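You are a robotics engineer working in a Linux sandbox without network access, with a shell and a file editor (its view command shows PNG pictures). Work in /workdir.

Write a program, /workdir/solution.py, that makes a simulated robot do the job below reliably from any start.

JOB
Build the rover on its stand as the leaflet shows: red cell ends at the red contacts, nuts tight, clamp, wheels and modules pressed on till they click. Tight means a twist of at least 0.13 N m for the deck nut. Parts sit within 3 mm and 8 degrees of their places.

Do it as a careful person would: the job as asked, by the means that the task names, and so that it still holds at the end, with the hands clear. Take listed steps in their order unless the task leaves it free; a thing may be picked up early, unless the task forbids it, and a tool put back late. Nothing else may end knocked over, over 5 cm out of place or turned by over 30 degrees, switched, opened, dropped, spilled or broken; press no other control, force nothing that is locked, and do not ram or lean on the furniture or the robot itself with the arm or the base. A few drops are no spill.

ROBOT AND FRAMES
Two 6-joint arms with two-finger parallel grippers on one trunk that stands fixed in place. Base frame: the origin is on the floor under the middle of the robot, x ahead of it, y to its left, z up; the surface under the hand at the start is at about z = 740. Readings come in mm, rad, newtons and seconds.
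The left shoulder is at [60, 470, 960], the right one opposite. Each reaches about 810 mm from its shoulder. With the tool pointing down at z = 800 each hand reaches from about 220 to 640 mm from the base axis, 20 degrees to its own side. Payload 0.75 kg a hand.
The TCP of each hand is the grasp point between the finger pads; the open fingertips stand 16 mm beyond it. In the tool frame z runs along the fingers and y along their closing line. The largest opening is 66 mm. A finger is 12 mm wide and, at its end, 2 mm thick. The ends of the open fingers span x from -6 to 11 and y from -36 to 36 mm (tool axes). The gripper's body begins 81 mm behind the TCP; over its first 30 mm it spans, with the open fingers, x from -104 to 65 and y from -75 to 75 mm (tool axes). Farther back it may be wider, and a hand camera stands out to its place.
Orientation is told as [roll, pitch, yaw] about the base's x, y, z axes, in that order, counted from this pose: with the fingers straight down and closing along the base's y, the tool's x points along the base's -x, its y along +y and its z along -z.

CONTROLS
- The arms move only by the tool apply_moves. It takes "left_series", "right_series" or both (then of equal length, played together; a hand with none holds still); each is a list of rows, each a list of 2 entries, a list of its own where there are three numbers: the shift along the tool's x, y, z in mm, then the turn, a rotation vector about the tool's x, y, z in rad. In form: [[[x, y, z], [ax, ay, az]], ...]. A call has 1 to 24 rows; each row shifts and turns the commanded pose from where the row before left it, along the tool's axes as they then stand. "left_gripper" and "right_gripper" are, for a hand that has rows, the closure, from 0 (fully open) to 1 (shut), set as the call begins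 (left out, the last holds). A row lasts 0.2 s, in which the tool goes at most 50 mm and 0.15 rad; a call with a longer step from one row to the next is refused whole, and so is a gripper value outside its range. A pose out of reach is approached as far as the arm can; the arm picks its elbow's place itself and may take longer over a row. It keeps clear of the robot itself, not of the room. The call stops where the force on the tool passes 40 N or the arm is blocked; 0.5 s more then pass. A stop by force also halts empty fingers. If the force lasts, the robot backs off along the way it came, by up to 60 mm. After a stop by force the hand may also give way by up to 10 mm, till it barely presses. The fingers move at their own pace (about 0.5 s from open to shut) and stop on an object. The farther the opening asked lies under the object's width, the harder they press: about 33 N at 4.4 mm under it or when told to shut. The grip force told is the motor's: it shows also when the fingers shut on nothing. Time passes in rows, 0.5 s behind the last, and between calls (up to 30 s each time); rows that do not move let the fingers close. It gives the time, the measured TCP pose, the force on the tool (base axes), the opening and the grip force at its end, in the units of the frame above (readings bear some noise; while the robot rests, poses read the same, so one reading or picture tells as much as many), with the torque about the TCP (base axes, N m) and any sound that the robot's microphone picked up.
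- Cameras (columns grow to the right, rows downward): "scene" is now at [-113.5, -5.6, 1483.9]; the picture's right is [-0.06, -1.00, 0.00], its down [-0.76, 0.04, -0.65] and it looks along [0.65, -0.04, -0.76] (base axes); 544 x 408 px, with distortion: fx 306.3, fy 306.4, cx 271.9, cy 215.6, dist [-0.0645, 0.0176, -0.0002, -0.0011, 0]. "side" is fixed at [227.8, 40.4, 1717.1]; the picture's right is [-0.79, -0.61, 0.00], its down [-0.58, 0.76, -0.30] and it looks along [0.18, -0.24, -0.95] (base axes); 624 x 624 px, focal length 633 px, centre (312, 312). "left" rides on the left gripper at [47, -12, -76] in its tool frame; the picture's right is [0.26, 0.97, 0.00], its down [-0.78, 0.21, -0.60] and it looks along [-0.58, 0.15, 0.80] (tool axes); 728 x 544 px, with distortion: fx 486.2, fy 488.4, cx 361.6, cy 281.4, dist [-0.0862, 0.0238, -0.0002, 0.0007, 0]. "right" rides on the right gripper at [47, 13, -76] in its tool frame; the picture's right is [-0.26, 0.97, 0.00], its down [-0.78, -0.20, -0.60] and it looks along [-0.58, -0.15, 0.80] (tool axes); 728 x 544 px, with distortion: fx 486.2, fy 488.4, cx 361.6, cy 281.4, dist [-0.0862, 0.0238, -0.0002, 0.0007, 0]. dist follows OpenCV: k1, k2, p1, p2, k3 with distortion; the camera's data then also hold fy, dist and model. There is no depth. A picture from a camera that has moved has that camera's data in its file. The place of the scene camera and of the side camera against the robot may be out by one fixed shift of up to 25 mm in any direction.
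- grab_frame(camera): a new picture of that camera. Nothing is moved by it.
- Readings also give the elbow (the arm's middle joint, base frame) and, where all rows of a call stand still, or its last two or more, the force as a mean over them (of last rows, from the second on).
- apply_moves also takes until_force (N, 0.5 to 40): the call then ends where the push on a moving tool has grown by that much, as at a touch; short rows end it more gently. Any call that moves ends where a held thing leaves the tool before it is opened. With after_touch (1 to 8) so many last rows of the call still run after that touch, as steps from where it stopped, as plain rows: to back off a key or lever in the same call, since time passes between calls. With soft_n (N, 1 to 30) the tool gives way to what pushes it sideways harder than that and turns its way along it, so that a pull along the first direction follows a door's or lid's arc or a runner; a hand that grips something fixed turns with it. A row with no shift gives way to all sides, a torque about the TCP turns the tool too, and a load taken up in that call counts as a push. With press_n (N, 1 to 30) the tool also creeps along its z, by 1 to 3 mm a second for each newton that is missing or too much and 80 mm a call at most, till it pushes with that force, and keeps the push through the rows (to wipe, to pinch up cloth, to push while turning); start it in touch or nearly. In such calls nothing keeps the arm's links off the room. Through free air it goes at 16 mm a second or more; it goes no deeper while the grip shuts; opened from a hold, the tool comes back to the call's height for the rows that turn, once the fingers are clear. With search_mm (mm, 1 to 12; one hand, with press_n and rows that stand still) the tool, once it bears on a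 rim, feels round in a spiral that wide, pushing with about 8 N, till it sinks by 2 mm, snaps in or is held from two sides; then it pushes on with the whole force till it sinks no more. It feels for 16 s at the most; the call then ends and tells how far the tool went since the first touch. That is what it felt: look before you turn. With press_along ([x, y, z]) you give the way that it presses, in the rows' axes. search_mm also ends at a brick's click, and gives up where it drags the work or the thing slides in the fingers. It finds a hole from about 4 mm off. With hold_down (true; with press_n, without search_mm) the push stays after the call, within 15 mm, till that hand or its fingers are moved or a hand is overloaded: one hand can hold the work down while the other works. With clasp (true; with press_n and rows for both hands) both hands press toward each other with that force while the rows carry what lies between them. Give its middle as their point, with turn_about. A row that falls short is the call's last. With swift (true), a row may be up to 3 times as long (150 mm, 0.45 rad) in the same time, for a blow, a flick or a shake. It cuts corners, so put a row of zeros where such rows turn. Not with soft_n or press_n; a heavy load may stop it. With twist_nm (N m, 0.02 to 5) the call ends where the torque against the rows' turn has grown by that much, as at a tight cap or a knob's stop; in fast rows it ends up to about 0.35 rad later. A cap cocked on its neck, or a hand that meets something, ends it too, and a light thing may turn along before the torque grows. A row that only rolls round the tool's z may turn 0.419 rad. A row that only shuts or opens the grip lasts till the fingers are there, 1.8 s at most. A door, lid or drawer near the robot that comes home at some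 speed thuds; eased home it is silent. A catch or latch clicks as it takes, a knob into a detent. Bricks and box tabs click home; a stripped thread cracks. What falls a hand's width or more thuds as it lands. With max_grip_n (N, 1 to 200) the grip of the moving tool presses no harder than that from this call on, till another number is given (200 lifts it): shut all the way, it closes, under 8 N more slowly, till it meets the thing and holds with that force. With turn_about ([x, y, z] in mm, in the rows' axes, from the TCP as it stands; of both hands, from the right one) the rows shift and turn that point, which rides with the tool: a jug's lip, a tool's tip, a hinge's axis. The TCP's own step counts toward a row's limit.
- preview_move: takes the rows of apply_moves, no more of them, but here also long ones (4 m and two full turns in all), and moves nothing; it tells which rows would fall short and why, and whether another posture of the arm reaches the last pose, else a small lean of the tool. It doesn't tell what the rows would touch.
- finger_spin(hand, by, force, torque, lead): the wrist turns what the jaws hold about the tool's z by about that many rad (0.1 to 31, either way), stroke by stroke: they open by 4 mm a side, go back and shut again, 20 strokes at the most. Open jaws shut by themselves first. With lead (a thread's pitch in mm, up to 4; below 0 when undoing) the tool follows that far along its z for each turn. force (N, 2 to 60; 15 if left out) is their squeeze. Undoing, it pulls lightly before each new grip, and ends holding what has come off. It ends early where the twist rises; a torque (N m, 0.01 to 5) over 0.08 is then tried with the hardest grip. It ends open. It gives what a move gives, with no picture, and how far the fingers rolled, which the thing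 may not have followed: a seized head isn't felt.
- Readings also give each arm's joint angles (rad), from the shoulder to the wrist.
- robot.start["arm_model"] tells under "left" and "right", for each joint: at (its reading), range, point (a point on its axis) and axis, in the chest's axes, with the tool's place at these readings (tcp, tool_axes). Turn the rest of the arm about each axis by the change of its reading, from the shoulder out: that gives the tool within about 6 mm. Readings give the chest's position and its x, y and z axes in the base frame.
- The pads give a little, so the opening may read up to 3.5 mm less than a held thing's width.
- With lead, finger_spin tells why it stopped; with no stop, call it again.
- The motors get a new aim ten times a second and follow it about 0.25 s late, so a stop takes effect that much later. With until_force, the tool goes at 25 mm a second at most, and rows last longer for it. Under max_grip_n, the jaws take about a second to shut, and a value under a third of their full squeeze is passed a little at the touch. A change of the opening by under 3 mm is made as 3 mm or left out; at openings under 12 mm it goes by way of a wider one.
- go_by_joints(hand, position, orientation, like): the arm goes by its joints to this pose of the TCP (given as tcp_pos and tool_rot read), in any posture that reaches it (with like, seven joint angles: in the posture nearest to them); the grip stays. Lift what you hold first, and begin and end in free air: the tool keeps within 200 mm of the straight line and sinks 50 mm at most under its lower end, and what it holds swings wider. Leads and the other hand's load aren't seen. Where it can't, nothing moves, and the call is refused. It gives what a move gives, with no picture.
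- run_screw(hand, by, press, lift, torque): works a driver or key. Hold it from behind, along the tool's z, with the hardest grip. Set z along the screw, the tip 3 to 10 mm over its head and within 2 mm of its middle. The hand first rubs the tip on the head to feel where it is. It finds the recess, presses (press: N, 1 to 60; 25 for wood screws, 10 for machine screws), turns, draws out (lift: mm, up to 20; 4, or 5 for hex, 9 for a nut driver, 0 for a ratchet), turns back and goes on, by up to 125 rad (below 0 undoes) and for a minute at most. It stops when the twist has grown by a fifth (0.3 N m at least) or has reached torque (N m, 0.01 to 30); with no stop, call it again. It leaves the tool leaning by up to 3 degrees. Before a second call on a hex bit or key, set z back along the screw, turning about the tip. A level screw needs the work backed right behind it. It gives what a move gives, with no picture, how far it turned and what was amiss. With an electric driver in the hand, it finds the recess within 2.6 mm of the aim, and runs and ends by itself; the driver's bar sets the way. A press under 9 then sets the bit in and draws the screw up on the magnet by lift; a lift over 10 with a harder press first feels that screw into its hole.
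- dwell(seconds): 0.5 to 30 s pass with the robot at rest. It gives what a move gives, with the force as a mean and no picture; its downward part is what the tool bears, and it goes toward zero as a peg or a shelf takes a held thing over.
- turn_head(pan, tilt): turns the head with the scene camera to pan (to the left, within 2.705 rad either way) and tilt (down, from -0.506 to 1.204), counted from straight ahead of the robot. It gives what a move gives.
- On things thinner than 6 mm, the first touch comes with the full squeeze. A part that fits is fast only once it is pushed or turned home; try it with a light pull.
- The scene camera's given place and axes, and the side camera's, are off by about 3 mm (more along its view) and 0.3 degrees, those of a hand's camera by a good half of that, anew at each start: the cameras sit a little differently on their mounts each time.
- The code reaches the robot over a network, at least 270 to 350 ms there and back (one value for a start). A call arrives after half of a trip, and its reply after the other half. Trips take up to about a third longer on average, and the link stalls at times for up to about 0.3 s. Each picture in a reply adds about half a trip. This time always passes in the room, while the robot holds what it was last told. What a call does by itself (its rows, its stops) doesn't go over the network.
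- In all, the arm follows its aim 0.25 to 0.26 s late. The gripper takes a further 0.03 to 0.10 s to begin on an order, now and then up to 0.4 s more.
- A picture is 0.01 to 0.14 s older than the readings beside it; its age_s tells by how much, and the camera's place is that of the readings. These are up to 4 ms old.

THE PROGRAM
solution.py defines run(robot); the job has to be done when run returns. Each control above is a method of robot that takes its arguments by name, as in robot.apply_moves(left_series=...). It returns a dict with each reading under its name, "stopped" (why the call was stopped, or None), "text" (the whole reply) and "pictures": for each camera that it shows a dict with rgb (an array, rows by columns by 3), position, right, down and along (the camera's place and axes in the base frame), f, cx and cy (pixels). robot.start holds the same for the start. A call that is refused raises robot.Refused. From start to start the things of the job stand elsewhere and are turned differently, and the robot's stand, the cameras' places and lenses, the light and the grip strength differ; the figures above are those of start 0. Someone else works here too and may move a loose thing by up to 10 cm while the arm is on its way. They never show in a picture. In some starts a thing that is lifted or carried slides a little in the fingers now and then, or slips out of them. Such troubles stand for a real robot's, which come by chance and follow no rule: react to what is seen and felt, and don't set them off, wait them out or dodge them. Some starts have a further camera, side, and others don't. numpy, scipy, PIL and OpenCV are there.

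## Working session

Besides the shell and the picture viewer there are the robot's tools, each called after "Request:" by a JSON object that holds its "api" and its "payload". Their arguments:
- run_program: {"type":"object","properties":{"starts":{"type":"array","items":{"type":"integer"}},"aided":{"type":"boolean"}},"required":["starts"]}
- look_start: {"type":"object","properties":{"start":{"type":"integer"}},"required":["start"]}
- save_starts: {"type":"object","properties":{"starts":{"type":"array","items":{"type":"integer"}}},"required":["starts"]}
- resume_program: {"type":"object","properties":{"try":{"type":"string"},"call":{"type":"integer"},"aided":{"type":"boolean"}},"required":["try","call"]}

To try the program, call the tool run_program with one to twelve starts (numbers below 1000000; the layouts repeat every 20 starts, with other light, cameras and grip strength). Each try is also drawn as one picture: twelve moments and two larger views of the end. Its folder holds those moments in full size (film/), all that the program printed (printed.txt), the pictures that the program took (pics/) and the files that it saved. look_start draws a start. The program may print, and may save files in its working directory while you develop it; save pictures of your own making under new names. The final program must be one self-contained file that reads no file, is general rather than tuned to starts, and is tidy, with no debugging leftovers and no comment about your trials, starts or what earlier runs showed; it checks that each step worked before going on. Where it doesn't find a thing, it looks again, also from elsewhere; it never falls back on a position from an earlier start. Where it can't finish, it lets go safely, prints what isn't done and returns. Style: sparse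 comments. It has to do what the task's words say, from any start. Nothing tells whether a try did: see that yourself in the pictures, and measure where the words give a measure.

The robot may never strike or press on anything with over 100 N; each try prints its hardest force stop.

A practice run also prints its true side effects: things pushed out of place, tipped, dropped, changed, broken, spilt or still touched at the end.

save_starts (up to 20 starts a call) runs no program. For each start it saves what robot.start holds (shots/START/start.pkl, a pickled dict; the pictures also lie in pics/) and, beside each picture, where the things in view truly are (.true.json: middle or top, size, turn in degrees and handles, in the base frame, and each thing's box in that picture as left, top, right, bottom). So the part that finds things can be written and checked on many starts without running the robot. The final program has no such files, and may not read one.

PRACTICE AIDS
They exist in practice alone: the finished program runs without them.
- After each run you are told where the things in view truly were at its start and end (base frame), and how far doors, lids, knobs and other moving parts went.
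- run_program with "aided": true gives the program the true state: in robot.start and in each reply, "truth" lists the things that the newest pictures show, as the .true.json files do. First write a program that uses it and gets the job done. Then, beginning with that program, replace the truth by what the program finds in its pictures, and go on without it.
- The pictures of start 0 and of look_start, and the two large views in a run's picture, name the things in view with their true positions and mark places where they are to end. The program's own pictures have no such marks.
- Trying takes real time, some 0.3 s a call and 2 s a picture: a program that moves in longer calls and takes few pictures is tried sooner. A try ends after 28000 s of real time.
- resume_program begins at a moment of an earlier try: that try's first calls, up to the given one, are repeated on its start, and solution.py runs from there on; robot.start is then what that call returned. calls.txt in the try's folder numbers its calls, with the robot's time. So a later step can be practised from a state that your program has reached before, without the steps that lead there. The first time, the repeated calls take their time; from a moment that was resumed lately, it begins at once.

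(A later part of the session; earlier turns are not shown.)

```bash
cd /workdir && cat src/j_build.py; cat exp/dev.py exp/r1.py; cat tmp/plans.py tmp/sv.py
```

```text
# ---------------------------------------------------------------- fitting parts

class Fitter(Handler):
    """Puts parts into their seats."""

    def __init__(self, rig):
        super().__init__(rig)
        self.planned, self.heard = None, 0

    def goal(self, seat):
        return (seat.host.part if seat.host else self.chassis).T @ shifted(seat.T, seat.proud * EZ)

    def sense(self, hand, seat):
        """One look at a seat and at the held part."""
        view = self.look(hand)
        if seat.mark and not seat.part:
            goal, others = self.goal(seat), self.bodies(self.chassis, seat.host and seat.host.part)
            fit = Fit(seat.mark, goal, world_spread(goal, [.5, .5, .1], .001), [view], others, worth=40)
            note('mark', fit.count, '%.2f' % fit.share, fit.T[:3, 3] - goal[:3, 3])
            if fit.count > 12 and fit.share > .3:
                seat.T = seat.T @ pose(change(goal, fit.T)[:3])
        if hand.load:
            self.feel_load(hand, view)
        return view

    def over(self, hand, seat, height, aside=0.):
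        """The tool pose that holds the part over its seat."""
        goal = seat.kind.nearest(self.goal(seat), self.planned)
        return shifted(goal, seat.way * height + aside) @ inv(hand.grip)

    def tip(self, hand, seat):
        """The held part's tip in the tool's frame, its height over its place, and how far aside it is."""
        goal = seat.kind.nearest(self.goal(seat), hand.held)
        tip = -seat.tip * seat.way @ goal[:3, :3]
        off = apply(hand.held, tip) - apply(goal, tip)
        return apply(hand.grip, tip), off @ seat.way, off - seat.way * (off @ seat.way)

    def line_up(self, hand, seat, height, aside=0., free=True, force=0 * EZ):
        size = seat.kind.size
        self.steer(hand, self.over(hand, seat, height, aside), self.tip(hand, seat)[0], seat.way,
                   (.6 * size, 3 if seat.kind.round else size), free, force)
        note('  to %.1f' % height, '%.1f' % norm(force), '%.2f' % self.tip(hand, seat)[1], self.tip(hand, seat)[2], hand.arm.force)
        return self.tip(hand, seat)[1]

    def enter(self, hand, seat):
        """Brings the held part past the rims of its seat, feeling round in a spiral where it lands on one."""
        self.line_up(hand, seat, seat.entry + 6.5)
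        self.sense(hand, seat)
        for over in (4, 1.7, -.5, -3):
            height = self.line_up(hand, seat, max(seat.entry + over, -.3), free=over > 1)
        u, k = unit(np.cross(seat.way, EX)), 0
        v = np.cross(seat.way, u)
        for _ in range(26):
            if height < seat.inside or k > 17:
                break
            aside = (u * np.cos(2.4 * k) + v * np.sin(2.4 * k)) * .45 * np.sqrt(k)
            force = (unit(aside - self.tip(hand, seat)[2]) - seat.way) * min(k / 2, 1.5)
            before, height = height, self.line_up(hand, seat, height - (1.5 if k else 2), aside, False, force)
            if before - height < .9:
                k += 1
                if k % 6 == 0:
                    self.sense(hand, seat)
                    height = self.tip(hand, seat)[1]
        return height < seat.inside

    def latched(self):
        return self.rig.catches[self.heard:][-1:] == [1]

    def home(self, hand, seat, slack):
        return self.latched() if seat.clicks else self.tip(hand, seat)[1] < slack

    def drive(self, hand, seat):
        """Pushes an entered part on, harder and harder, till it is home or goes no farther."""
        _, height, aside = self.tip(hand, seat)
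        force, push = 0., seat.slant - seat.way
        if height > 14:
            self.glide(hand, self.over(hand, seat, 7), 6., False)
            height = self.tip(hand, seat)[1]
        while force < 2 * seat.push and height > -7 and norm(self.tip(hand, seat)[2]) < 5:
            if self.home(hand, seat, .8) or force and hand.base[:3, :3] @ hand.arm.force @ seat.way > seat.push:
                break
            before, advance = height, np.clip(height + .3, 1, 3)
            try:
                height = self.line_up(hand, seat, height - advance, aside / 2, False, force * push)
            except Stopped:
                break
            if before - height < .3 * advance or height < 0:
                force += max(1.5, seat.push / 7)
        hand.arm.ease(5 * self.latched() * push @ hand.base[:3, :3])
        if not self.latched():
            self.sense(hand, seat)
        note('seated', self.latched(), self.tip(hand, seat)[1:], hand.arm.force)
        return self.home(hand, seat, 1.7)

    def insert(self, hand, seat):
        """Puts the held part into its seat; draws it out and tries anew while it doesn't go home."""
        self.go(hand, self.over(hand, seat, seat.entry + 24) @ pose([-10 * (seat.kind is NUT), 0, 0]), 35.)
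        self.heard, width = len(self.rig.catches), hand.pinch[1]
        for _ in range(3):
            self.sense(hand, seat)
            tool = self.over(hand, seat, 0)[None]
            if strain(hand, tool, -.02)[0] == np.inf or crowding(self.relief(), tool, width, width)[0] > 3:
                note('awkward', strain(hand, tool, -.02), crowding(self.relief(), tool, width, width))
                return False
            self.glide(hand, self.over(hand, seat, seat.entry + 10))
            if self.enter(hand, seat) and (self.drive(hand, seat) or self.drive(hand, seat)) or self.latched():
                return True
            self.glide(hand, shifted(hand.tool(), seat.way * (seat.entry + 18 - self.tip(hand, seat)[1])), 6., False)
        return False

    def press(self, seat):
        """Presses a part that lies in its seat on till it clicks."""
        hand, g = self.hold_in_place(seat.part, 20 * seat.way)
        self.planned, self.heard = seat.part.T, len(self.rig.catches)
        self.take_up(hand, seat.part, g)
        self.drive(hand, seat)
        self.release(hand)
        self.recheck(hand, seat)
        return self.latched()

    def inspect(self, hand, seat, part):
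        """Whether a part that was let go lies in its seat."""
        view, kind = self.sense(hand, seat), part.kind
        goal = kind.nearest(self.goal(seat), part.T)
        others = self.finder.fixed + self.bodies(part)
        fits = [Fit(kind.shape, T, world_spread(T, shift, turn), [view], others)
                for T, shift, turn in ((goal, [.5, .5, .3], .01), (part.T, 2., .06))]
        note('inspect', *[(f.count, round(f.share, 2), change(goal, f.T) * [1, 1, 1, 1e3, 1e3, 1e3]) for f in fits])
        fit = fits[int(fits[1].score > 1.3 * fits[0].score + 5)]
        part.T = fit.T
        distance, turn = kind.off(fit.T, goal)
        return fit.share > .18 and distance < 2.5 and turn < .12

    def recheck(self, hand, seat):
        """Looks at a seat, if need be from other sides too; empties it if its part is not seen in it."""
        part = seat.part
        for k in range(3):
            if k:
                hand = self.turn_to(self.goal(seat)[:3, 3], 170, along=unit(rz(2.5 * k) @ [.35, 0, -1] - seat.way))
            if self.inspect(hand, seat, part):
                return
        seat.empty()
        part.seat = None
        self.lose(part)

    def stroke(self, hand, tools, grip):
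        """Turns a nut along the tool poses and goes back; tells the twist that the wrist has felt."""
        arm, pad = hand.arm, (PAD_X, 0, 13)

        def stray(tool):
            return norm(apply(hand.tool(), pad) - apply(tool, pad))
        for _ in range(4):
            if stray(tools[0]) > 1.1:
                self.steer(hand, tools[0], pad)
        path = [hand.joints(T) for T in tools]
        arm.slide(path[1:], 10., wait=5, width=0, max_grip_n=grip)
        twist, held = arm.torque[5] / tools[0][2, 2], stray(tools[-1]) < 6 and 18.5 < arm.width < 24
        note('stroke', len(tools) - 1, grip, apply(hand.tool(), pad) - apply(tools[-1], pad), 'twist %.3f w %.1f' % (twist, arm.width), arm.force)
        if not held:
            arm.open_to(34)
            raise Stopped('the fingers came off the nut')
        arm.slide(path[-2::-1], 10., wait=3, width=29)
        return twist

    def screw_down(self, seat):
        """Runs a nut down with a light grip. Then tightens it in short strokes, till a firm grip slips on it."""
        part = seat.part
        hand, tools = plan_stroke(self.hands, self.relief(part), self.goal(seat)[:3, 3] - seat.proud * EZ)
        note('stroke plan', hand.arm.name, len(tools), tools[0][:3, 2])
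        self.use(hand)
        hand.arm.open_to(WIDEST, 1)
        self.go(hand, pose(self.goal(seat)[:3, 3] + 30 * EZ) @ tools[0])
        self.gauge(hand, seat)
        tools = pose(self.goal(seat)[:3, 3] - seat.proud * EZ) @ tools
        hand.arm.open_to(29, 1)
        self.glide(hand, shifted(tools[0], (seat.proud + 7) * EZ))
        self.glide(hand, shifted(tools[0], seat.proud * EZ), 5.)
        while seat.proud > .25:
            heights = [h for h in seat.proud - LEAD * STRIDE * np.arange(len(tools)) if h > .2]
            self.stroke(hand, [shifted(T, EZ * max(h - 1, 0)) for T, h in zip(tools, heights)], 8)
            seat.proud, part.T = heights[-1], self.goal(seat)
        twists = []
        while len(twists) < 24 and (len(twists) < 6 or np.median(twists[-3:]) < .15):
            twists.append(self.stroke(hand, tools[:5], 23))
        seat.proud, part.T = 0., self.goal(seat)
        self.back_off(hand, 35)
        hand.arm.open_to(WIDEST, 1)
        self.gauge(hand, seat)
        seat.done = not seat.proud and np.median(twists[-3:]) > .1

    def gauge(self, hand, seat):
        """Sees that a nut is on its stud, and about as high as reckoned."""
        part, goal = seat.part, self.goal(seat)
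        fit = Fit(NUT.shape, goal, world_spread(goal, [.4, .4, 2], .01), [self.look(hand)], self.finder.fixed + self.bodies(part))
        higher = fit.T[2, 3] - goal[2, 3]
        note('gauge', fit.count, '%.2f' % fit.share, fit.T[:3, 3] - goal[:3, 3])
        if fit.share < .2:
            self.recheck(hand, seat)
            raise Moved('the nut was not seen from there')
        if abs(higher) > 2:
            seat.proud = float(np.clip(seat.proud + higher - 1, 0, THREAD))


# ---------------------------------------------------------------- the job

SPAN, LEFT_OFF = 675., 44.


class Builder(Fitter):
    def __init__(self, rig):
        super().__init__(rig)
        self.seats, self.stuck = seats(), None

    def see_face(self, wheel):
        """A wheel's hub can only be told from its cap in a view from the side."""
        centre, axis = wheel.T[:3, 3], wheel.T[:3, 2]
        if all(abs(unit(v.T[:3, 3] - centre) @ axis) < .5 or norm(v.T[:3, 3] - centre) > 260 for v in wheel.views):
            view = self.look(self.turn_to(centre, 190, along=unit(-axis * np.sign(axis @ centre) - EZ)))
            if not self.review(wheel, view):
                self.lose(wheel, [view])

    def recover(self):
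        """Frees a hand that was stopped; puts back what it holds, or looks for what it has lost."""
        hand, way, self.stuck = self.active, self.stuck, None
        part = hand.load
        if part and not part.seat and hand.arm.width > hand.pinch[1] - 6:
            near = self.planned is not None and norm(hand.held[:3, 3] - self.planned[:3, 3]) < 25
            self.glide(hand, shifted(hand.tool(), 25 * (way if near else EZ)), 8., False)
            return self.set_down(hand, part.T)
        if part:
            part.T, hand.load = hand.held, None
        hand.arm.open_to(max(hand.arm.width, 20) + 6)
        self.back_off(hand, 30)
        if part and not part.seat:
            self.lose(part)

    def persist(self, step_, done, way=EZ, tries=12):
        """Takes a step again and again, recovering from its troubles, till it is done."""
        self.shunned = []
        for _ in range(tries):
            try:
                if self.stuck is not None:
                    self.recover()
                if not done():
                    step_()
            except (Trouble, np.linalg.LinAlgError) as why:
                print(f'Once more: {why}.')
                note('TROUBLE', why)
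                self.stuck = way if isinstance(why, Stopped) or self.active.load else None
            if done() and self.stuck is None:
                return True
        return False

    def choose(self, seat):
        """The nearest part that can be brought to a seat, and the plan for it. Clears the way if there is none."""
        goal, lift = self.goal(seat), seat.way * (seat.entry + 24)
        if all(p.seat for p in self.parts if p.kind is seat.kind):
            self.survey(seat.kind)
        loose = sorted([p for p in self.parts if not p.seat], key=lambda p: norm(p.T[:3, 3] - goal[:3, 3]))
        spares = [p for p in loose if p.kind is seat.kind]
        if not spares:
            raise Trouble(f'no {seat.kind.name} is to be seen')
        for part in spares:
            if part.kind is WHEEL:
                self.see_face(part)
            if move := self.plan(part, goal, lift):
                return part, move
        for part, other in itertools.product(spares, loose):
            near = min(norm(other.T[:3, 3] - T[:3, 3]) for T in (part.T, goal)) < other.kind.size + 80
            if other is not part and near and self.plan(part, goal, lift, other):
                self.park(other)
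                raise Moved(f'the {other.kind.name} was in the way')
        self.lose(spares[0])

    def bring(self, seat):
        """Moves a part one step on toward a seat."""
        part, move = self.choose(seat)
        hand, self.planned = move.hand, move.end
        self.pick(part, move)
        if not move.final:
            return self.set_down(hand, move.end)
        if not self.insert(hand, seat):
            self.shunned.append(move.start @ grasps_of(part.kind).poses[move.grasp])
            return self.set_down(hand, move.start)
        seat.part, part.seat = part, seat
        self.release(hand)
        self.recheck(hand, seat)
        seat.done = self.latched() if seat.clicks else not seat.proud
        if part.kind is DECK:
            self.top = part
        self.finder.ground = Relief([(MAT, ORIGIN)] + self.bodies(*[p for p in self.parts if not p.seat]))

    def advance(self, seat):
        if not seat.part:
            self.bring(seat)
        elif seat.kind is NUT:
            self.screw_down(seat)
        elif seat.clicks:
            seat.done = self.press(seat)
        else:
            self.recheck(self.turn_to(self.goal(seat)[:3, 3], 170), seat)
            seat.done = True

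    def fill(self, seat):
        if not self.persist(lambda: self.advance(seat), lambda: seat.done, seat.way):
            raise Trouble(f'the {seat.kind.name} could not be fitted')
        note('DONE', seat.kind.name)

    def audit(self):
        """While more catches were heard to let go than to take again, presses the clicked parts on once more."""
        clicked = [seat for seat in self.seats if seat.clicks and seat.done]
        for seat in clicked[::-1]:
            self.persist(lambda: self.press(seat), lambda: sum(self.rig.catches) >= len(clicked), seat.way, 1)

    def overreach(self):
        """How far the station has to come nearer till the arms reach all over the chassis with ease."""
        far = np.array([(*at, 0) for at in STUDS[:2]] + [(60, 40, 0), (60, -40, 0)])
        for d in range(0, 100, 4):
            if np.min([norm((far - d * EX - hand.shoulder)[:, :2]) for hand in self.hands], 0).max() < SPAN - 10 * (d > 0):
                break
        return d

    def draw_near(self):
        """Clears the strip before the station and pulls it nearer."""
        for part in self.parts:
            P = apply(part.T, part.kind.shape.hull)
            if P[:, 2].min() < -2 and P[:, 0].min() < MAT_X[0] and np.abs(P[:, 1]).min() < MAT_Y + 15:
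                return self.park(part)
        self.haul(-self.overreach())

    def offset(self):
        return norm(self.active.drift()[:2, 3])

    def push_back(self):
        self.haul(self.offset() - LEFT_OFF + 5)

    def build(self):
        self.begin()
        if self.overreach():
            self.persist(self.draw_near, lambda: self.overreach() < 24)
        for seat in self.seats:
            if seat is self.seats[9]:
                self.persist(self.push_back, lambda: self.offset() < LEFT_OFF)
            self.fill(seat)
            self.audit()


def seats():
    """The places of all parts, in the leaflet's order."""
    shaft = Shape(rod((0, 0), (-2.3, 9.5), 3, WHITE) + rod((0, 0), (8.2, 15.5), 4.9, YELLOW), bevel=.8)
    motors = [Seat(MOTOR, pose([44, 40 * s, 35.1], rx(PI * (s > 0))), 13, 11, 8, inside=3.) for s in BOTH]
    clamp = Seat(CLAMP, pose([44.05, 0, 51.1]), 6.5, 5, 32)
    wheels = [Seat(WHEEL, pose([0, -25.5, 0], rx(-PI / 2)), 10.3, 8, 30, motor, shaft, s * EY, -.3 * EZ)
              for s, motor in zip(BOTH, motors)]
    cells = [Seat(CELL, pose([x, 0, 33.1], rx(-red * PI / 2)), 15, 9, 9) for x, red in CELL_SEATS.items()]
    spacers = [Seat(SPACER, pose([*at, 41.1]), 42.5, 17, 5, mark=Shape(stud((0, 0), 41.1))) for at in STUDS]
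    deck = Seat(DECK, pose([0, 0, 60.1]), 8.5, 2, 8)
    nuts = [Seat(NUT, pose([*at, 68.1]), 2.2, 8, 3, mark=Shape(stud((0, 0), 68.1 + THREAD))) for at in STUDS]
    modules = [Seat(kind, pose(at), entry, at[2], 32, deck, slant=.25 * EX * (kind is RANGE)) for kind, at, entry in (
        (CONTROLLER, (43, 0, 13.5), 4.4), (DRIVER, (-9, 33, 13.5), 4.4), (SOUNDER, (-9, -34, 11.5), 5),
        (RANGE, (-57.6, 0, 25), 5.9))]
    return [*motors, clamp, *wheels, *cells, *spacers, deck, *nuts, *modules]


import os, pickle, time, traceback, json
np.set_printoptions(precision=2, suppress=True, linewidth=220)
_T0 = time.time(); _OUT = open('out.txt', 'w') if 'runs' in os.getcwd() else None; _N = [0, 0]
def note(*a): print('%3d' % _N[0], *a, file=_OUT, flush=True)
_NAMED = {k: v for k, v in globals().items() if isinstance(v, (Kind, Shape))}
_NAMED.update({k + '.shape': v.shape for k, v in _NAMED.items() if isinstance(v, Kind)})
class _P(pickle.Pickler):
    def persistent_id(self, o):
        if isinstance(o, _Spy): return 'robot'
        if isinstance(o, Finder): return 'finder'
        if isinstance(o, type) and o.__name__ in globals(): return 'class ' + o.__name__
        for k, v in _NAMED.items():
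            if v is o: return k
class _U(pickle.Unpickler):
    def persistent_load(self, k):
        if k == 'robot': return self.robot
        if k == 'finder': return Finder()
        return globals()[k[6:]] if k.startswith('class ') else _NAMED[k]
class _Spy:
    def __init__(self, robot): self.r = robot; self.start = robot.start; self.Refused = robot.Refused; self.truth = None
    def __getattr__(self, name):
        def f(**k):
            r = getattr(self.r, name)(**k); _N[0] += 1
            if name == 'grab_frame': self.truth = r.get('truth')
            if r.get('stopped') or 'heard' in r['text']: note('  >>', name, r.get('stopped'), [l for l in r['text'].splitlines() if 'heard' in l])
            return r
        return f
def save(w, S, tag):
    w._relief = (None, None); w._table = w.finder.table
    with open('state_%s.pkl' % tag, 'wb') as f: _P(f).dump((w, S, _N[0]))
    note('== saved', tag, 'call', _N[0], 'real %.0f' % (time.time() - _T0), 'cpu %.0f' % time.process_time())
_look = Bench.look
def _logged(self, hand, first=False):
    v = _look(self, hand, first); f = v.__dict__.pop('fit')
    if self.parts or f[0].share < .45: note('    look', *['%d %.2f' % (g.count, g.share) for g in f], change(ORIGIN, self.chassis.T) * [1, 1, 1, 1e3, 1e3, 1e3])
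    v.call = _N[0]
    with open('views.log', 'ab') as o: pickle.dump(dict(call=_N[0], hand=hand.arm.name, T=v.T, tool=hand.tool(), width=hand.arm.width, load=hand.load and (hand.load.kind.name, hand.held), parts=[(p.kind.name, p.T, bool(p.seat)) for p in self.parts if p is not hand.load], truth=self.rig.robot.truth, base=hand.base, chassis=self.chassis.T, mount=hand.mount), o)
    return v
Bench.look = _logged
def session(robot, cls):
    spy = _Spy(robot); cfg = json.load(open('/workdir/exp/cfg.json'))
    if cfg.get('resume'):
        u = _U(open('/workdir/runs/%s/state_%s.pkl' % tuple(cfg['resume']), 'rb')); u.robot = spy; w, S, _N[0] = u.load()
        w.finder.table = getattr(w, '_table', ORIGIN)
        w.finder.ground = Relief([(MAT, ORIGIN)] + w.bodies(*[p for p in w.parts if not p.seat]))
        for old, new in zip(S, seats()):
            for k in ('entry', 'tip', 'push', 'slant', 'inside'): setattr(old, k, getattr(new, k))
    else:
        w = cls(Rig(spy)); S = w.seats; w.begin()
        for p in w.parts: note(p.kind.name, '%.2f' % p.merit, p.T[:3, 3], p.T[2, :3])
        note('missing', [k.name for k in w.missing()]); save(w, S, 's')
    return w, cfg
def run(robot):
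    try:
        w, cfg = session(robot, Builder); S = w.seats
        for i in cfg.get('steps', range(20)):
            if i == 0 and w.overreach():
                note('overreach', w.overreach()); w.persist(w.draw_near, lambda: w.overreach() < 24); save(w, S, 'h')
            if i == 9: w.persist(w.push_back, lambda: w.offset() < LEFT_OFF)
            try: w.fill(S[i]); w.audit()
            except Trouble as e:
                note('GAVE UP', e)
                if not cfg.get('goon'): break
            save(w, S, i)
        for h in w.hands: w.rest(h)
    except Exception: note(traceback.format_exc())
from tmp.sv import *
def play(k,run=None):
    w,_,n=state(run or RUNS[k],'s'); S=seats(); out=[]; w.shunned=[]
    def haul(d):
        for h in w.hands: h.base=shifted(h.base,[d,0,0])
        w.finder.table=shifted(w.finder.table,[d,0,0])
        for p in w.parts:
            if p.T[0,3]>133 or abs(p.T[1,3])>350: p.T=shifted(p.T,[d,0,0])
    d=w.overreach(); out.append('d%d'%d)
    if d:
        h,g=w.hold_in_place(w.chassis,-d*EX); G=grasps_of(BODY); print('  haul',h.arm.name,G.poses[g][:3,3],G.poses[g][:3,2],G.cost[g]); haul(d)
    for i,s in enumerate(S):
        if i==9 and d>40:
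            h,g=w.hold_in_place(w.chassis,(d-33)*EX); print('  back',h.arm.name,G.poses[g][:3,3],G.poses[g][:3,2],G.cost[g]); haul(33-d)
        goal=w.goal(s); c='X'; ps=sorted([p for p in w.parts if p.kind is s.kind and not p.seat],key=lambda p:norm(p.T[:3,3]-goal[:3,3])); used=ps[0]
        for p in ps:
            r=w.plan(p,goal,s.way*(s.entry+24))
            if r: c='%.0f'%plan_carry.note[0]+'+'*plan_carry.note[1]+'t'*bool(r.twist); used=p; break
        s.proud=0; used.T=w.goal(s); used.seat=s; s.part=used; out.append(c)
    return out
if __name__=='__main__':
    for k in map(int,sys.argv[1:]):
        print('%-3d'%k,' '.join('%-4s'%c for c in play(k)),flush=True)
from show import *
RUNS={int(d.split('start')[1]):d.split('/')[-1] for d in sorted(glob.glob('/workdir/runs/02[67]_*'))}
if __name__=='__main__':
  for k in sorted(RUNS):
    w,S,n=state(RUNS[k],'s'); o=inv(w.hands[0].base)[:2,3]
    f=lambda p:'%s(%d,%d|%s %.2f)'%(p.kind.name[:3],*p.T[:2,3],'%.1f %.1f'%(p.T[2,0],p.T[2,2]),p.merit)
    print(k,n,o.round(),[m.name for m in w.missing()],' '.join(f(p) for p in w.parts if p.kind in (CONTROLLER,DRIVER,SOUNDER,RANGE) or p.merit<.45 or apply(p.T,p.kind.shape.hull)[:,0].min()<-140))
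```

```bash
cd /workdir && cat src/d_arm.py src/f_world.py
```

```text
# ---------------------------------------------------------------- arms

UPPER_ARM, CRANK = np.hypot(60, 300), np.arctan2(60, 300)
FOREARM, HAND, STRETCH, WIDEST = 300., 199.7, 592., 66.
LOW = np.array([-2.4, -1.5, .2, -2.6, .22, -2.95])
HIGH = np.array([2.4, 1.215, 2.6, 2.6, 2.15, 2.95])
STIFFNESS = np.array([250., 280., 220., 65., 75., 65.])
SAG = np.array([0, .0026, .0023, .005, .005, 0])
IDLE_PLAY = np.array([.0025, .001, .0005, .003, .004, .004])
SHIFT_NOISE, TURN_NOISE = .3, .0025
LEVER = np.array([550., 550., 350., 200., 200., 60.])
STILL = [[0., 0., 0.], [0., 0., 0.]]


class Arm:
    """One arm in terms of its own readings.

    Friction lets each joint rest anywhere in a band around its command. The middle and the width of that band
    are learnt while the arm moves, and commands are led ahead by them.
    """

    def __init__(self, rig, side):
        self.rig, self.side, self.name = rig, side, 'left' if side > 0 else 'right'
        self.shoulder = np.array([60., 470. * side, 960.])
        self.signs = np.array([-side, 1, 1, -side, 1, -side])
        self.band = np.repeat([0., 1.], 6)
        self.doubt = np.diag(np.repeat([.003, .2], 6)) ** 2
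        self.aim = self.q = self.width = self.torque = self.force = None
        self.lost, self.lean = True, None

    def links(self, q):
        """Tool pose, and a point and the axis of each joint."""
        waist = rz(q[0])
        fore = waist @ ry(q[1] + q[2])
        rolled = fore @ rz(q[3])
        R = rolled @ ry(q[4]) @ rz(q[5])
        elbow = self.shoulder + waist @ ry(q[1] + CRANK)[:, 2] * UPPER_ARM
        wrist = elbow + fore[:, 2] * FOREARM
        return (pose(wrist + R[:, 2] * HAND, R), np.array([self.shoulder] * 2 + [elbow] + [wrist] * 3),
                np.array([EZ, waist[:, 1], waist[:, 1], fore[:, 2], rolled[:, 1], R[:, 2]]))

    def tool(self, q):
        return self.links(q)[0]

    def jacobian(self, q, point=None):
        T, points, axes = self.links(q)
        return np.c_[np.cross(axes, (T[:3, 3] if point is None else point) - points), axes].T

    def weight_torque(self, q):
        T, points, axes = self.links(q)
        middles = np.array([points[1:3].mean(0), points[2:4].mean(0), T[:3, 3] - 110 * T[:3, 2]])
        carried = np.array([[0, 0, 0], [1, 1, 1], [0, 1, 1], [0, 0, 1], [0, 0, 1], [0, 0, 0]]) * [7.8, 5.9, 8.8]
        return np.einsum('jm,jmi,ji->j', carried, np.cross(middles - points[:, None], -EZ), axes) / 1000

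    def joints(self, T):
        """Joint angles for tool poses, and how far the wrist then is from the shoulder."""
        w = T[..., :3, 3] - T[..., :3, 2] * HAND - self.shoulder
        far = norm(w)
        bend = np.arccos(np.clip((far ** 2 - UPPER_ARM ** 2 - FOREARM ** 2) / (2 * UPPER_ARM * FOREARM), -1, 1))
        q1 = np.arctan2(w[..., 1], w[..., 0])
        q2 = np.arctan2(norm(w[..., :2]), w[..., 2]) - CRANK - np.arctan2(
            FOREARM * np.sin(bend), UPPER_ARM + FOREARM * np.cos(bend))
        pitch = q2 + bend + CRANK
        out, across = np.stack([np.cos(q1), np.sin(q1), 0 * q1], -1), np.stack([-np.sin(q1), np.cos(q1), 0 * q1], -1)
        c, s = np.cos(pitch)[..., None], np.sin(pitch)[..., None]
        M = np.stack([out * c - EZ * s, across, out * s + EZ * c], -2) @ T[..., :3, :3]
        return np.stack([q1, q2, bend + CRANK, np.arctan2(M[..., 1, 2], M[..., 0, 2]),
                         np.arccos(np.clip(M[..., 2, 2], -1, 1)), np.arctan2(M[..., 2, 1], -M[..., 2, 0])], -1), far

    def read(self, reply):
        def get(key):
            return np.array(reply[self.name + '_' + key], float)
        q = get('joint angles')[[0, 1, 3, 4, 5, 6]] * self.signs
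        T, J = self.tool(q), self.jacobian(q)
        told = Rotation.from_euler('xyz', get('tool_rot')).as_matrix() @ DOWN
        miss = np.r_[get('tcp_pos') - T[:3, 3], rotvec(told @ T[:3, :3].T)]
        trust = J.T / np.repeat([.1, .0007], 3) ** 2
        self.q = q + np.linalg.solve(trust @ J + np.eye(6) / .0006 ** 2, trust @ miss)
        self.force, self.width = get('force'), float(get('gripper_width'))
        self.torque = J.T @ np.r_[self.force / 1000, get('moment')]

    def play(self, q, band=None):
        """How far the joints sag from their commands, and the half widths of their bands."""
        band = self.band if band is None else band
        load = self.weight_torque(q)
        return load * SAG + band[..., :6], (np.abs(load) * .0021 + IDLE_PLAY) * band[..., 6:]

    def order_for(self, q, way=0):
        """The command that brings the joints to q when they move in the given ways (0: keeps them there)."""
        sag, half = self.play(q)
        return q - sag + way * half

    def scatter(self, shift, turn):
        """Covariance of the joints for a scatter of the tool's pose."""
        back = np.linalg.inv(self.jacobian(self.q))
        return back @ spread(shift, turn) @ back.T

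    def learn(self, before, turned):
        sag, half = self.play(self.q)
        moved, off = self.q - before, self.q - self.command - sag
        travel = np.abs(moved) @ LEVER
        self.doubt[:6, :6] += np.diag(IDLE_PLAY + half / 3) ** 2 * min(.06 + travel / 400, .4) ** 2
        self.doubt[:6, :6] += self.scatter(.05, TURN_NOISE * 1.3 * turned)
        self.doubt[6:, 6:] += np.eye(6) * (.01 + min(travel / 4000, .05)) ** 2
        slid = (np.abs(moved) > .0016) & (moved * off < .3 * half * np.abs(moved))
        way = np.where(slid, np.sign(moved), -np.sign(off))
        used = slid | (np.abs(off) > half)
        H = np.c_[np.eye(6), np.diag(-way * half / self.band[6:])][used]
        noise = (self.scatter(SHIFT_NOISE, 0) + np.eye(6) * .0006 ** 2)[used][:, used]
        gain = self.doubt @ H.T @ np.linalg.inv(H @ self.doubt @ H.T + noise)
        self.band += gain @ (off + way * half)[used]
        self.doubt -= gain @ H @ self.doubt
        self.band[6:] = np.clip(self.band[6:], .4, 1.8)

    @property
    def command(self):
        return self.joints(self.aim)[0]

    def resume(self):
        """Sets the command anew; in free air only."""
        order = self.order_for(self.q)
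        self.aim, self.lost = self.tool(order), False
        self.rig.call('go_by_joints', hand=self.name, position=self.aim[:3, 3].tolist(),
                      orientation=Rotation.from_matrix(self.aim[:3, :3] @ DOWN).as_euler('xyz').tolist(),
                      like=np.insert(order * self.signs, 2, 0).tolist())

    def rows(self, orders, pace):
        """Rows of apply_moves that lead through the given commands, each with the pose commanded at its end."""
        rows, aim, q = [], self.aim, self.command
        for goal in orders:
            goal = np.clip(goal, LOW - .06, HIGH + [.1, .004, .1, .1, .04, .08])
            whole, count = change(aim, self.tool(goal)), 1
            straight = norm(whole[3:]) < 1e-5 and norm(whole[:3]) < 40
            while True:
                poses = [aim @ step(whole * f) if straight else self.tool(q + (goal - q) * f)
                         for f in np.linspace(0, 1, count + 1)]
                steps = np.array([change(a, b) for a, b in zip(poses, poses[1:])])
                over = max(norm(steps[:, :3]).max() / pace, norm(steps[:, 3:]).max() / .145)
                if over <= 1:
                    break
                count = max(count + 1, int(count * over))
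            for T in poses[1:]:
                d = change(aim, T)
                d = np.r_[d[:3].round(1), d[3:].round(4) * (not straight)]
                aim = aim @ step(d)
                rows.append(([d[:3].tolist(), d[3:].tolist()], aim))
            q = goal
        return rows

    def play_rows(self, rows, wait=0, width=None, **options):
        """Plays rows; first, the fingers may be given so many rows to take up a width."""
        rows, self.lean = [(STILL, self.aim)] * wait + rows, None
        if width is not None:
            options[self.name + '_gripper'] = float(np.clip(1 - width / WIDEST, 0, 1))
        for first in range(0, len(rows), 24):
            series, aims = zip(*rows[first:first + 24])
            reply = self.rig.call('apply_moves', **{self.name + '_series': list(series)}, **options)
            self.aim = aims[-1]
            if reply['stopped']:
                self.aim, self.lost = self.tool(self.q), True
                raise Stopped(reply['stopped'])

    def send(self, orders, pace=40., **options):
        self.play_rows(self.rows(orders, pace), **options)

    def slide(self, path, pace=40., **options):
        """Moves the joints along a path, making up for their friction."""
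        before = [self.q, *path]
        orders = [self.order_for(b, np.clip((b - a) * 250, -1, 1)) for a, b in zip(before, path)]
        self.send(orders, pace, **options)

    def nudge(self, q, point, weights, free, force):
        """Makes a small move to q. The weights (base axes) tell which errors count at a point of the tool.

        Aims scatter, and more so when they turn. So commands are tried on the friction model first.
        With a force, the command then leans on so that the point pushes with it.
        """
        rng, before = np.random.default_rng(0), self.q
        J, wanted = self.jacobian(before, apply(self.tool(before), point)), q - before
        sag, half = self.play(before, rng.multivariate_normal(self.band, self.doubt, 24))
        kept = self.aim if self.lean is None else self.tool(self.command - self.lean)
        led = self.tool(self.order_for(before + wanted, np.clip(wanted * 400, -1, 1)))
        options = []
        for turned, aim in enumerate((shifted(kept, J[:3] @ wanted), led)):
            order = self.joints(aim)[0]
            back = np.linalg.inv(self.jacobian(order))
            noise = rng.normal(size=(24, 6)) * np.repeat([SHIFT_NOISE, TURN_NOISE * 1.4 * turned], 3)
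            rest, d = order + sag + (noise - noise.mean(0)) @ back.T, np.zeros(3)
            for width in (2.5, 1.2, .5, .2):
                tries = d + rng.normal(size=(200, 3)) * width * np.linspace(0, 1, 200)[:, None] ** .3
                middle = rest + (tries @ back[:, :3].T)[:, None]
                miss = (np.clip(before, middle - half, middle + half) - before - wanted) @ (weights @ J).T
                cost = (miss ** 2).sum(2).mean(1) + .002 * (tries ** 2).sum(1)
                d = tries[cost.argmin()]
            options.append((cost.min() + .06 * turned, turned, shifted(aim, d)))
        _, turned, aim = min(options, key=lambda o: o[0])
        lean = J[:3].T @ force / 1000 / STIFFNESS
        self.send([self.joints(aim)[0] + lean], 2.5)
        self.lean = lean if lean.any() else None
        if free:
            self.learn(before, turned)

    def ease(self, force=0 * EZ, **options):
        """Stops pushing, but for a force."""
        self.send([self.order_for(self.q) + self.jacobian(self.q)[:3].T @ force / 1000 / STIFFNESS], 4., **options)

    def open_to(self, width, wait=3, **options):
        self.play_rows([], wait, width, **options)


class Rig:
    """The robot, with the latest readings of both arms and the catches heard to take (1) or to let go (-1)."""

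    def __init__(self, robot):
        self.robot, self.catches = robot, []
        self.arms = Arm(self, 1), Arm(self, -1)
        for arm in self.arms:
            arm.read(robot.start)

    def ask(self, control, **arguments):
        try:
            reply = getattr(self.robot, control)(**arguments)
        except self.robot.Refused as why:
            raise Trouble(f'{control} was refused: {why}')
        heard = reply['text'].lower().partition('heard:')[2].partition('\n')[0]
        self.catches += [-1 if sound == 'pop' else 1 for sound in re.findall('snap|click|pop', heard)]
        return reply

    def call(self, control, **arguments):
        reply = self.ask(control, **arguments)
        for arm in self.arms:
            arm.read(reply)
        return reply

    def picture(self, camera):
        return self.ask('grab_frame', camera=camera)['pictures'][camera]


# ---------------------------------------------------------------- what is known of the bench

FINGER_HULLS = ([(x, y, 19.5) for x in (-3, 7.5) for y in (0, 2)] + [(x, y, -45) for x in (-17, 19.5) for y in (3, 32)],
                [(x, y, z) for x, z in ((18, -31), (41.5, -64), (-20, -62), (-15, -31)) for y in (3, 40)])


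class Hand:
    """An arm as it truly stands in the station's frame.

    A Kalman filter learns from the arm's pictures where its base stands, how its camera is mounted, and how its
    joints differ from their readings: by an offset, by the load and by the angle. The rest is a passing error.
    """
    BASE, PASSING, MOUNT, OFFSET, LOAD, GAIN = range(6)
    MIDDLE = np.array([0, .8, 1, 0, 1.3, 0])
    REST = spread(.15, .0008)

    def __init__(self, arm, picture, base):
        self.arm, self.side, self.base = arm, arm.side, base
        self.told_mount = inv(arm.tool(arm.q)) @ View(picture).T
        self.errors, self.seen_at = np.zeros((6, 6)), arm.q
        self.cov = block_diag(spread([15, 15, 6], [.008, .008, .03]), self.REST, spread([1.2, 1.2, 1.8], .003),
                              spread(.02, .045), spread(.002, .002), spread(.002, .002))
        self.load = self.grip = self.first_grip = self.pinch = self.anchor = None
        self.idle = arm.joints(pose([270, 440 * arm.side, 1030], DOWN))[0]

    def bend(self, q):
        e = self.errors
        return e[self.OFFSET] + e[self.LOAD] * self.arm.weight_torque(q) + e[self.GAIN] * (q - self.MIDDLE)

    def tool(self, q=None):
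        q = self.arm.q if q is None else q
        return self.base @ self.arm.tool(q + self.bend(q)) @ step(self.errors[self.PASSING])

    @property
    def mount(self):
        return self.told_mount @ step(self.errors[self.MOUNT])

    def joints(self, T):
        ideal = self.arm.joints(inv(self.base) @ T @ inv(step(self.errors[self.PASSING])))[0]
        return ideal - self.bend(ideal - self.bend(ideal))

    @property
    def shoulder(self):
        return apply(self.base, self.arm.shoulder)

    @property
    def held(self):
        return self.tool() @ self.grip

    def view(self, picture):
        view = View(picture)
        q = self.arm.q = self.arm.joints(view.T @ inv(self.told_mount))[0]
        keep = np.exp(-np.abs(q - self.seen_at) @ LEVER / 150)
        fade = np.repeat([1, keep, 1, 1, 1, 1], 6)
        self.errors[self.PASSING] *= keep
        self.cov *= np.outer(fade, fade)
        self.cov[6:12, 6:12] += (1.1 - keep ** 2) * self.REST
        view.T, self.seen_at = self.tool() @ self.mount, q
        for hull, side in itertools.product(FINGER_HULLS, BOTH):
            P = (np.array(hull) + [0, self.arm.width / 2, 0]) * [1, side, 1]
            P = (P[:, None, None] + (P[:, None] - P[:, None, None]) * np.linspace(0, 1, 8)[:, None]).reshape(-1, 3)
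            outline_ = cv2.convexHull(np.clip(view.pixel(apply(inv(self.mount), P)), -9000, 9000).astype(np.int32))
            cv2.fillConvexPoly(view.free, outline_, 0)
            cv2.polylines(view.free, [outline_], True, 0, 14)
        return view

    def effects(self):
        """How each error moves the station as the camera sees it."""
        q, tool = self.arm.q, self.tool()
        J = adjoint(self.base) @ self.arm.jacobian(q + self.bend(q), np.zeros(3))
        return -np.hstack([np.eye(6), adjoint(tool), adjoint(tool @ self.mount), J,
                           J * self.arm.weight_torque(q), J * (q - self.MIDDLE)])

    def doubt(self):
        H = self.effects()
        return H @ self.cov @ H.T

    def learn(self, view, station, info):
        H, S = self.effects(), self.doubt()
        gain, camera = self.cov @ H.T @ np.linalg.inv(S), inv(station) @ view.T
        self.cov -= gain @ (S - np.linalg.inv(np.linalg.inv(S) + info)) @ gain.T
        for _ in range(3):
            self.errors += (gain @ change(np.eye(4), self.tool() @ self.mount @ inv(camera))).reshape(6, 6)
            self.base, self.errors[self.BASE] = step(self.errors[self.BASE]) @ self.base, 0
        view.T = self.tool() @ self.mount

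    def drift(self):
        """The level motion of the table against the station since the anchor, joint angles and their tool pose, was set."""
        now, then = self.tool(self.anchor[0]), self.anchor[1]
        turn = rz(heading((now @ inv(then))[:, 0]))
        return pose((now[:3, 3] - turn @ then[:3, 3]) * [1, 1, 0], turn)

    def unsettle(self, shift):
        """Allows for the station having slid."""
        self.cov[:6, :6] += sliding(shift, 200)


@lru_cache(maxsize=60)
def heights(shape, placed):
    """Lowest corner and cells of a placed shape's height map, at 1 mm."""
    T = np.frombuffer(placed).reshape(4, 4)
    P, scene = apply(T, shape.hull), Scene([(shape, T)])
    low = np.maximum(np.floor(P[:, :2].min(0)), Relief.CORNER).astype(int)
    size = np.maximum(np.minimum(np.ceil(P[:, :2].max(0)) + 1, Relief.CORNER + Relief.SIZE).astype(int) - low, 1)
    cells, eye = np.c_[np.indices(size).reshape(2, -1).T + low, np.zeros(size.prod())], np.array([0, 0, 1e6])
    z = []
    for chunk in np.array_split(unit(cells - eye), 1 + len(cells) // 8000):
        reach, which, _ = scene.cast(eye, chunk)
        z.append(np.where(which >= 0, eye[2] + reach * chunk[:, 2], TABLE_Z))
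    return low - Relief.CORNER, np.concatenate(z).reshape(size).astype(np.float32)


class Relief:
    """The height of the highest thing over each spot of the bench, and within some distances of it."""
    CORNER, SIZE = np.array([-380, -600]), np.array([720, 1200])
    WIDENED = (0, 1, 3, 6, 11, 17)

    def __init__(self, bodies):
        z = np.full(self.SIZE, TABLE_Z, np.float32)
        for shape, T in bodies:
            (i, j), patch = heights(shape, T.tobytes())
            window = z[i:i + patch.shape[0], j:j + patch.shape[1]]
            np.maximum(window, patch[:window.shape[0], :window.shape[1]], out=window)
        layers = [z]
        for r in np.diff(self.WIDENED):
            layers.append(cv2.dilate(layers[-1], (norm(np.indices((2 * r + 1,) * 2).T - r) < r + .3).astype(np.uint8)))
        self.layers = np.array(layers)

    def under(self, P, layer=0):
        i, j = (np.clip((P[..., k] - self.CORNER[k] + .5).astype(int), 0, self.SIZE[k] - 1) for k in (0, 1))
        return self.layers[layer, i, j]

    def dropped(self, shape, T):
        P = apply(T, shape.points)
        return shifted(T, EZ * (self.under(P) - P[:, 2]).max())


class Part:
    def __init__(self, kind, T, views=()):
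        self.kind, self.T, self.views = kind, T, list(views)
        self.merit = self.weight = 0.
        self.seat = None

    @property
    def body(self):
        return self.kind.shape, self.T


def world_spread(T, shift, turn):
    """Covariance, in a pose's own axes, of shifts and turns along the station's axes."""
    A = adjoint(pose(R=T[:3, :3].T))
    return A @ spread(shift, turn) @ A.T


class Finder:
    """Finds loose parts in pictures: by colour, then by colour patterns, then by edges."""
    CELL, LEAST, FAINT = 4, .2, .09

    def __init__(self):
        self.table, self.ground = ORIGIN, Relief([(STATION, ORIGIN)])

    @property
    def fixed(self):
        return [(MAT, ORIGIN), (TABLE, self.table), (STAND, ORIGIN)]

    def prepare(self, view, bodies):
        """Evens out a picture's light, and notes how well the known things explain it."""
        size = view.free.shape[1] // self.CELL, view.free.shape[0] // self.CELL
        uv = np.indices(size).T.reshape(-1, 2) * self.CELL + (self.CELL - 1) / 2
        scene, rays = Scene(self.fixed + bodies), view.rays(uv)
        reach, which, normal = scene.cast(view.T[:3, 3], rays)
        expected = tones(shaded(scene, which, normal)).reshape(*size[::-1], 3)
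        seen = tones(cv2.resize(view.rgb, size, interpolation=cv2.INTER_AREA))
        view.spots = (view.T[:3, 3] + rays * reach[:, None]).reshape(expected.shape).astype(np.float32)
        x, y, z = np.moveaxis(apply(inv(self.table), view.spots), -1, 0)
        inside = ((x > -198) | (np.abs(z) < 1)) & (np.abs(y) < 455) & (x < 150 + 45 * (y < -250))
        view.inside = inside & view.shows(uv).reshape(inside.shape)
        plain = view.inside & (normal[:, 2] > .9).reshape(inside.shape) & (expected[..., 0] > 4.3)
        light = np.median((seen - expected)[plain], 0) * np.ones_like(seen) if plain.any() else 0 * seen
        for blur in (40, 14):
            weight = (plain * np.exp(-2 * misfit(seen - light, expected)))[..., None].astype(np.float32)
            smooth = cv2.GaussianBlur(np.dstack([(seen - expected - light) * weight, weight]), (0, 0), blur)
            light = light + smooth[..., :3] / (smooth[..., 3:] + .02)
        gain = np.exp(-light @ np.linalg.inv(TONES).T).astype(np.float32)
        view.gain, view.coarse = gain, tones(cv2.resize(view.rgb, size, interpolation=cv2.INTER_AREA) * gain)
        near = [np.roll(expected, shift, axis) for shift in (-1, 0, 1) for axis in (0, 1)]
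        odd = (np.min([misfit(view.coarse, e, .045, .3, .09) for e in near], 0) * view.inside).astype(np.float32)
        view.unexplained = cv2.morphologyEx(np.minimum(odd, 2.5), cv2.MORPH_OPEN, np.ones((3, 3)))

    def explain(self, view, part):
        uv = view.project(apply(part.T, part.kind.shape.hull)) / self.CELL
        hull = cv2.convexHull(np.clip(uv, -999, 999).astype(np.int32))
        cv2.fillConvexPoly(view.unexplained, hull, 0)
        cv2.polylines(view.unexplained, [hull], True, 0, 3)

    def evidence(self, view, P, expected):
        """How much better the given tones explain a picture at some points than the known things do."""
        uv = view.project(P)
        small = (uv + .5) / self.CELL - .5
        gain = sample(view.gain, small)
        unlike = unlikeness(tones(sample(view.rgb, uv) * gain), expected, 240 * gain)
        return np.maximum(sample(view.unexplained, small) - unlike, -.8) * view.shows(uv)

    def hints(self, kind, view):
        """Strengths and places of the patches that have a kind's colour."""
        like = np.min([unlikeness(view.coarse, np.array(kind.colour) * f, 240 * view.gain) for f in (1, .6)], 0)
        gain = np.maximum(view.unexplained - like, -.3) * view.inside
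        width = kind.girth * view.focal[0] / self.CELL / max(view.T[2, 3], 100)
        gain = cv2.GaussianBlur(gain.astype(np.float32), (0, 0), width * .3)
        peaks = (gain == cv2.dilate(gain, np.ones((int(width) | 1,) * 2))) & (gain > .2) & view.inside
        P = view.spots[peaks]
        up = view.T[:3, 3] - P
        return zip(gain[peaks], P + up / up[:, 2:] * min(kind.girth * .6, 18))

    def guesses(self, kind, view, place):
        """The resting poses near a place whose colours suit a picture best."""
        eye, found = view.T[:3, 3], []
        grid = np.c_[np.indices((5, 5)).reshape(2, -1).T - 2, np.zeros(25)] * kind.size
        leans = [np.eye(3)]
        for out, edge in ((EX, MAT_X[1]), (-EX, -MAT_X[0]), (EY, MAT_Y), (-EY, MAT_Y)):
            if -6 < place @ out - edge < kind.size + 4:
                leans += [rotation(np.cross(EZ, out) * a) for a in (.35, .7) if a * kind.girth < 18]
        for (n, rest), lean in itertools.product(enumerate(kind.rests), leans):
            for yaw in np.arange(1 if kind.round and abs(rest[2]) > .99 else 24) * PI / 12:
                if n and lean[2, 2] < 1 and kind.rests[n][2] < .99:
                    break
                T = pose(place, lean @ rz(yaw) @ swing(rest, EZ))
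                for _ in range(2):
                    T = self.ground.dropped(kind.shape, T)
                    T = pose(eye + (place - eye) * (T[2, 3] - eye[2]) / (place[2] - eye[2]), T[:3, :3])
                P, expected, area = skin(kind.shape, T, eye, 13)
                shift = np.zeros(3)
                for pitch in (.35, .12, .04)[:2 + (kind.size > 40)]:
                    score = self.evidence(view, P + (shift + grid * pitch)[:, None], expected).sum(1) * area
                    shift = shift + grid[score.argmax()] * pitch
                found.append((score.max() * (1 - .05 * n), n, shifted(T, shift)))
        found.sort(key=lambda f: -f[0])
        chosen = []
        for score, n, T in found:
            if score > .6 * found[0][0] and all(kind.off(T, other)[1] > .33 for _, other in chosen):
                if sum(m == n for m, _ in chosen) < 3:
                    chosen.append((n, self.ground.dropped(kind.shape, T)))
        return chosen[:6]

    def settle(self, kind, T, views, bodies, shift=3., turn=.15):
        """Fits a lying part; one that may lie flat is taken to."""
        others = self.fixed + bodies
        loose = Fit(kind.shape, T, spread(shift, turn), views, others, most=400)
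        flat = kind.levelled(loose.T)
        sunk = self.ground.dropped(kind.shape, flat)
        lies = abs(sunk[2, 3] - flat[2, 3]) < 3 + 3 * (len(views) == 1)
        if lies:
            eye = views[-1].T[:3, 3]
            flat[:3, 3] = eye + (flat[:3, 3] - eye) * (sunk[2, 3] - eye[2]) / (flat[2, 3] - eye[2])
        tight = Fit(kind.shape, flat, world_spread(flat, [1.5, 1.5, .15 if lies else 2], [.003, .003, .1]), views,
                    others, most=400)
        return tight if tight.score > .9 * loose.score - 3 else loose

    def showing(self, kind, T, views, most=3):
        """The views that show a pose best, from different sides."""
        P = apply(T, kind.shape.hull)
        worth = {v: v.shows(v.project(P)).mean() ** 2 / norm(v.T[:3, 3] - T[:3, 3]) for v in views
                 if v.shows(v.project(P)).mean() > .4}
        chosen = []
        while worth and len(chosen) < most:
            chosen.append(max(worth, key=worth.get))
            sight = chosen[-1].T[:3, 3] - T[:3, 3]
            worth = {v: w * min(1, angle(v.T[:3, 3] - T[:3, 3], sight) / .4) for v, w in worth.items() if v not in chosen}
        return chosen[::-1]

    def rate(self, kind, fit, views):
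        """A part as fitted, with how well its edges and colours agree with the pictures."""
        skins = [skin(kind.shape, fit.T, v.T[:3, 3], 24) for v in views]
        gains = [self.evidence(v, P, expected) for v, (P, expected, _) in zip(views, skins)]
        part, gain = Part(kind, fit.T, views), np.concatenate(gains)
        part.merit = fit.share * np.clip(gain.sum() / max(np.count_nonzero(gain), 1), 0, 1.5) * (fit.count > 20)
        part.weight = fit.share ** 2 * sum(g.sum() * s[2] for g, s in zip(gains, skins)) / len(views) * (fit.count > 20)
        return part

    def identify(self, kind, view, place, views, bodies):
        """The likeliest part of a kind near a place."""
        best, used = Part(kind, pose(place)), []
        while view not in used and len(used) < 2:
            used.append(view)
            for n, T in self.guesses(kind, view, place):
                chosen = self.showing(kind, T, views) or [view]
                part = self.rate(kind, self.settle(kind, T, chosen, bodies), chosen)
                part.weight *= 1 - .05 * n
                best = max(best, part, key=lambda p: p.weight)
            if best.merit > self.LEAST:
                place = apply(best.T, (kind.shape.hull.min(0) + kind.shape.hull.max(0)) / 2)
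                view = ([v for v in best.views if v not in used] or [view])[-1]
        return best

    def search(self, kind, count, views, bodies, least, tries=5):
        """Up to so many parts of a kind that the known things don't account for."""
        hints = sorted([(s, P, v) for v in views for s, P in self.hints(kind, v)], key=lambda h: -h[0])
        tried, found, parts = [], [], []
        for strength, place, view in hints:
            sure = [p for p in found if p.merit > .6]
            if len(sure) >= count or len(tried) >= count + tries:
                break
            if all(norm(place - p.T[:3, 3]) > kind.size + 3 for p in sure) and sum(norm(place - p) < 14 for p in tried) < 2:
                tried.append(place)
                found.append(self.identify(kind, view, place, views, bodies))
        for part in sorted([p for p in found if p.merit > least], key=lambda p: -p.merit):
            if len(parts) < count and all(norm(part.T[:3, 3] - p.T[:3, 3]) > .9 * kind.girth for p in parts):
                parts.append(part)
                for view in views:
                    self.explain(view, part)
        return parts
```

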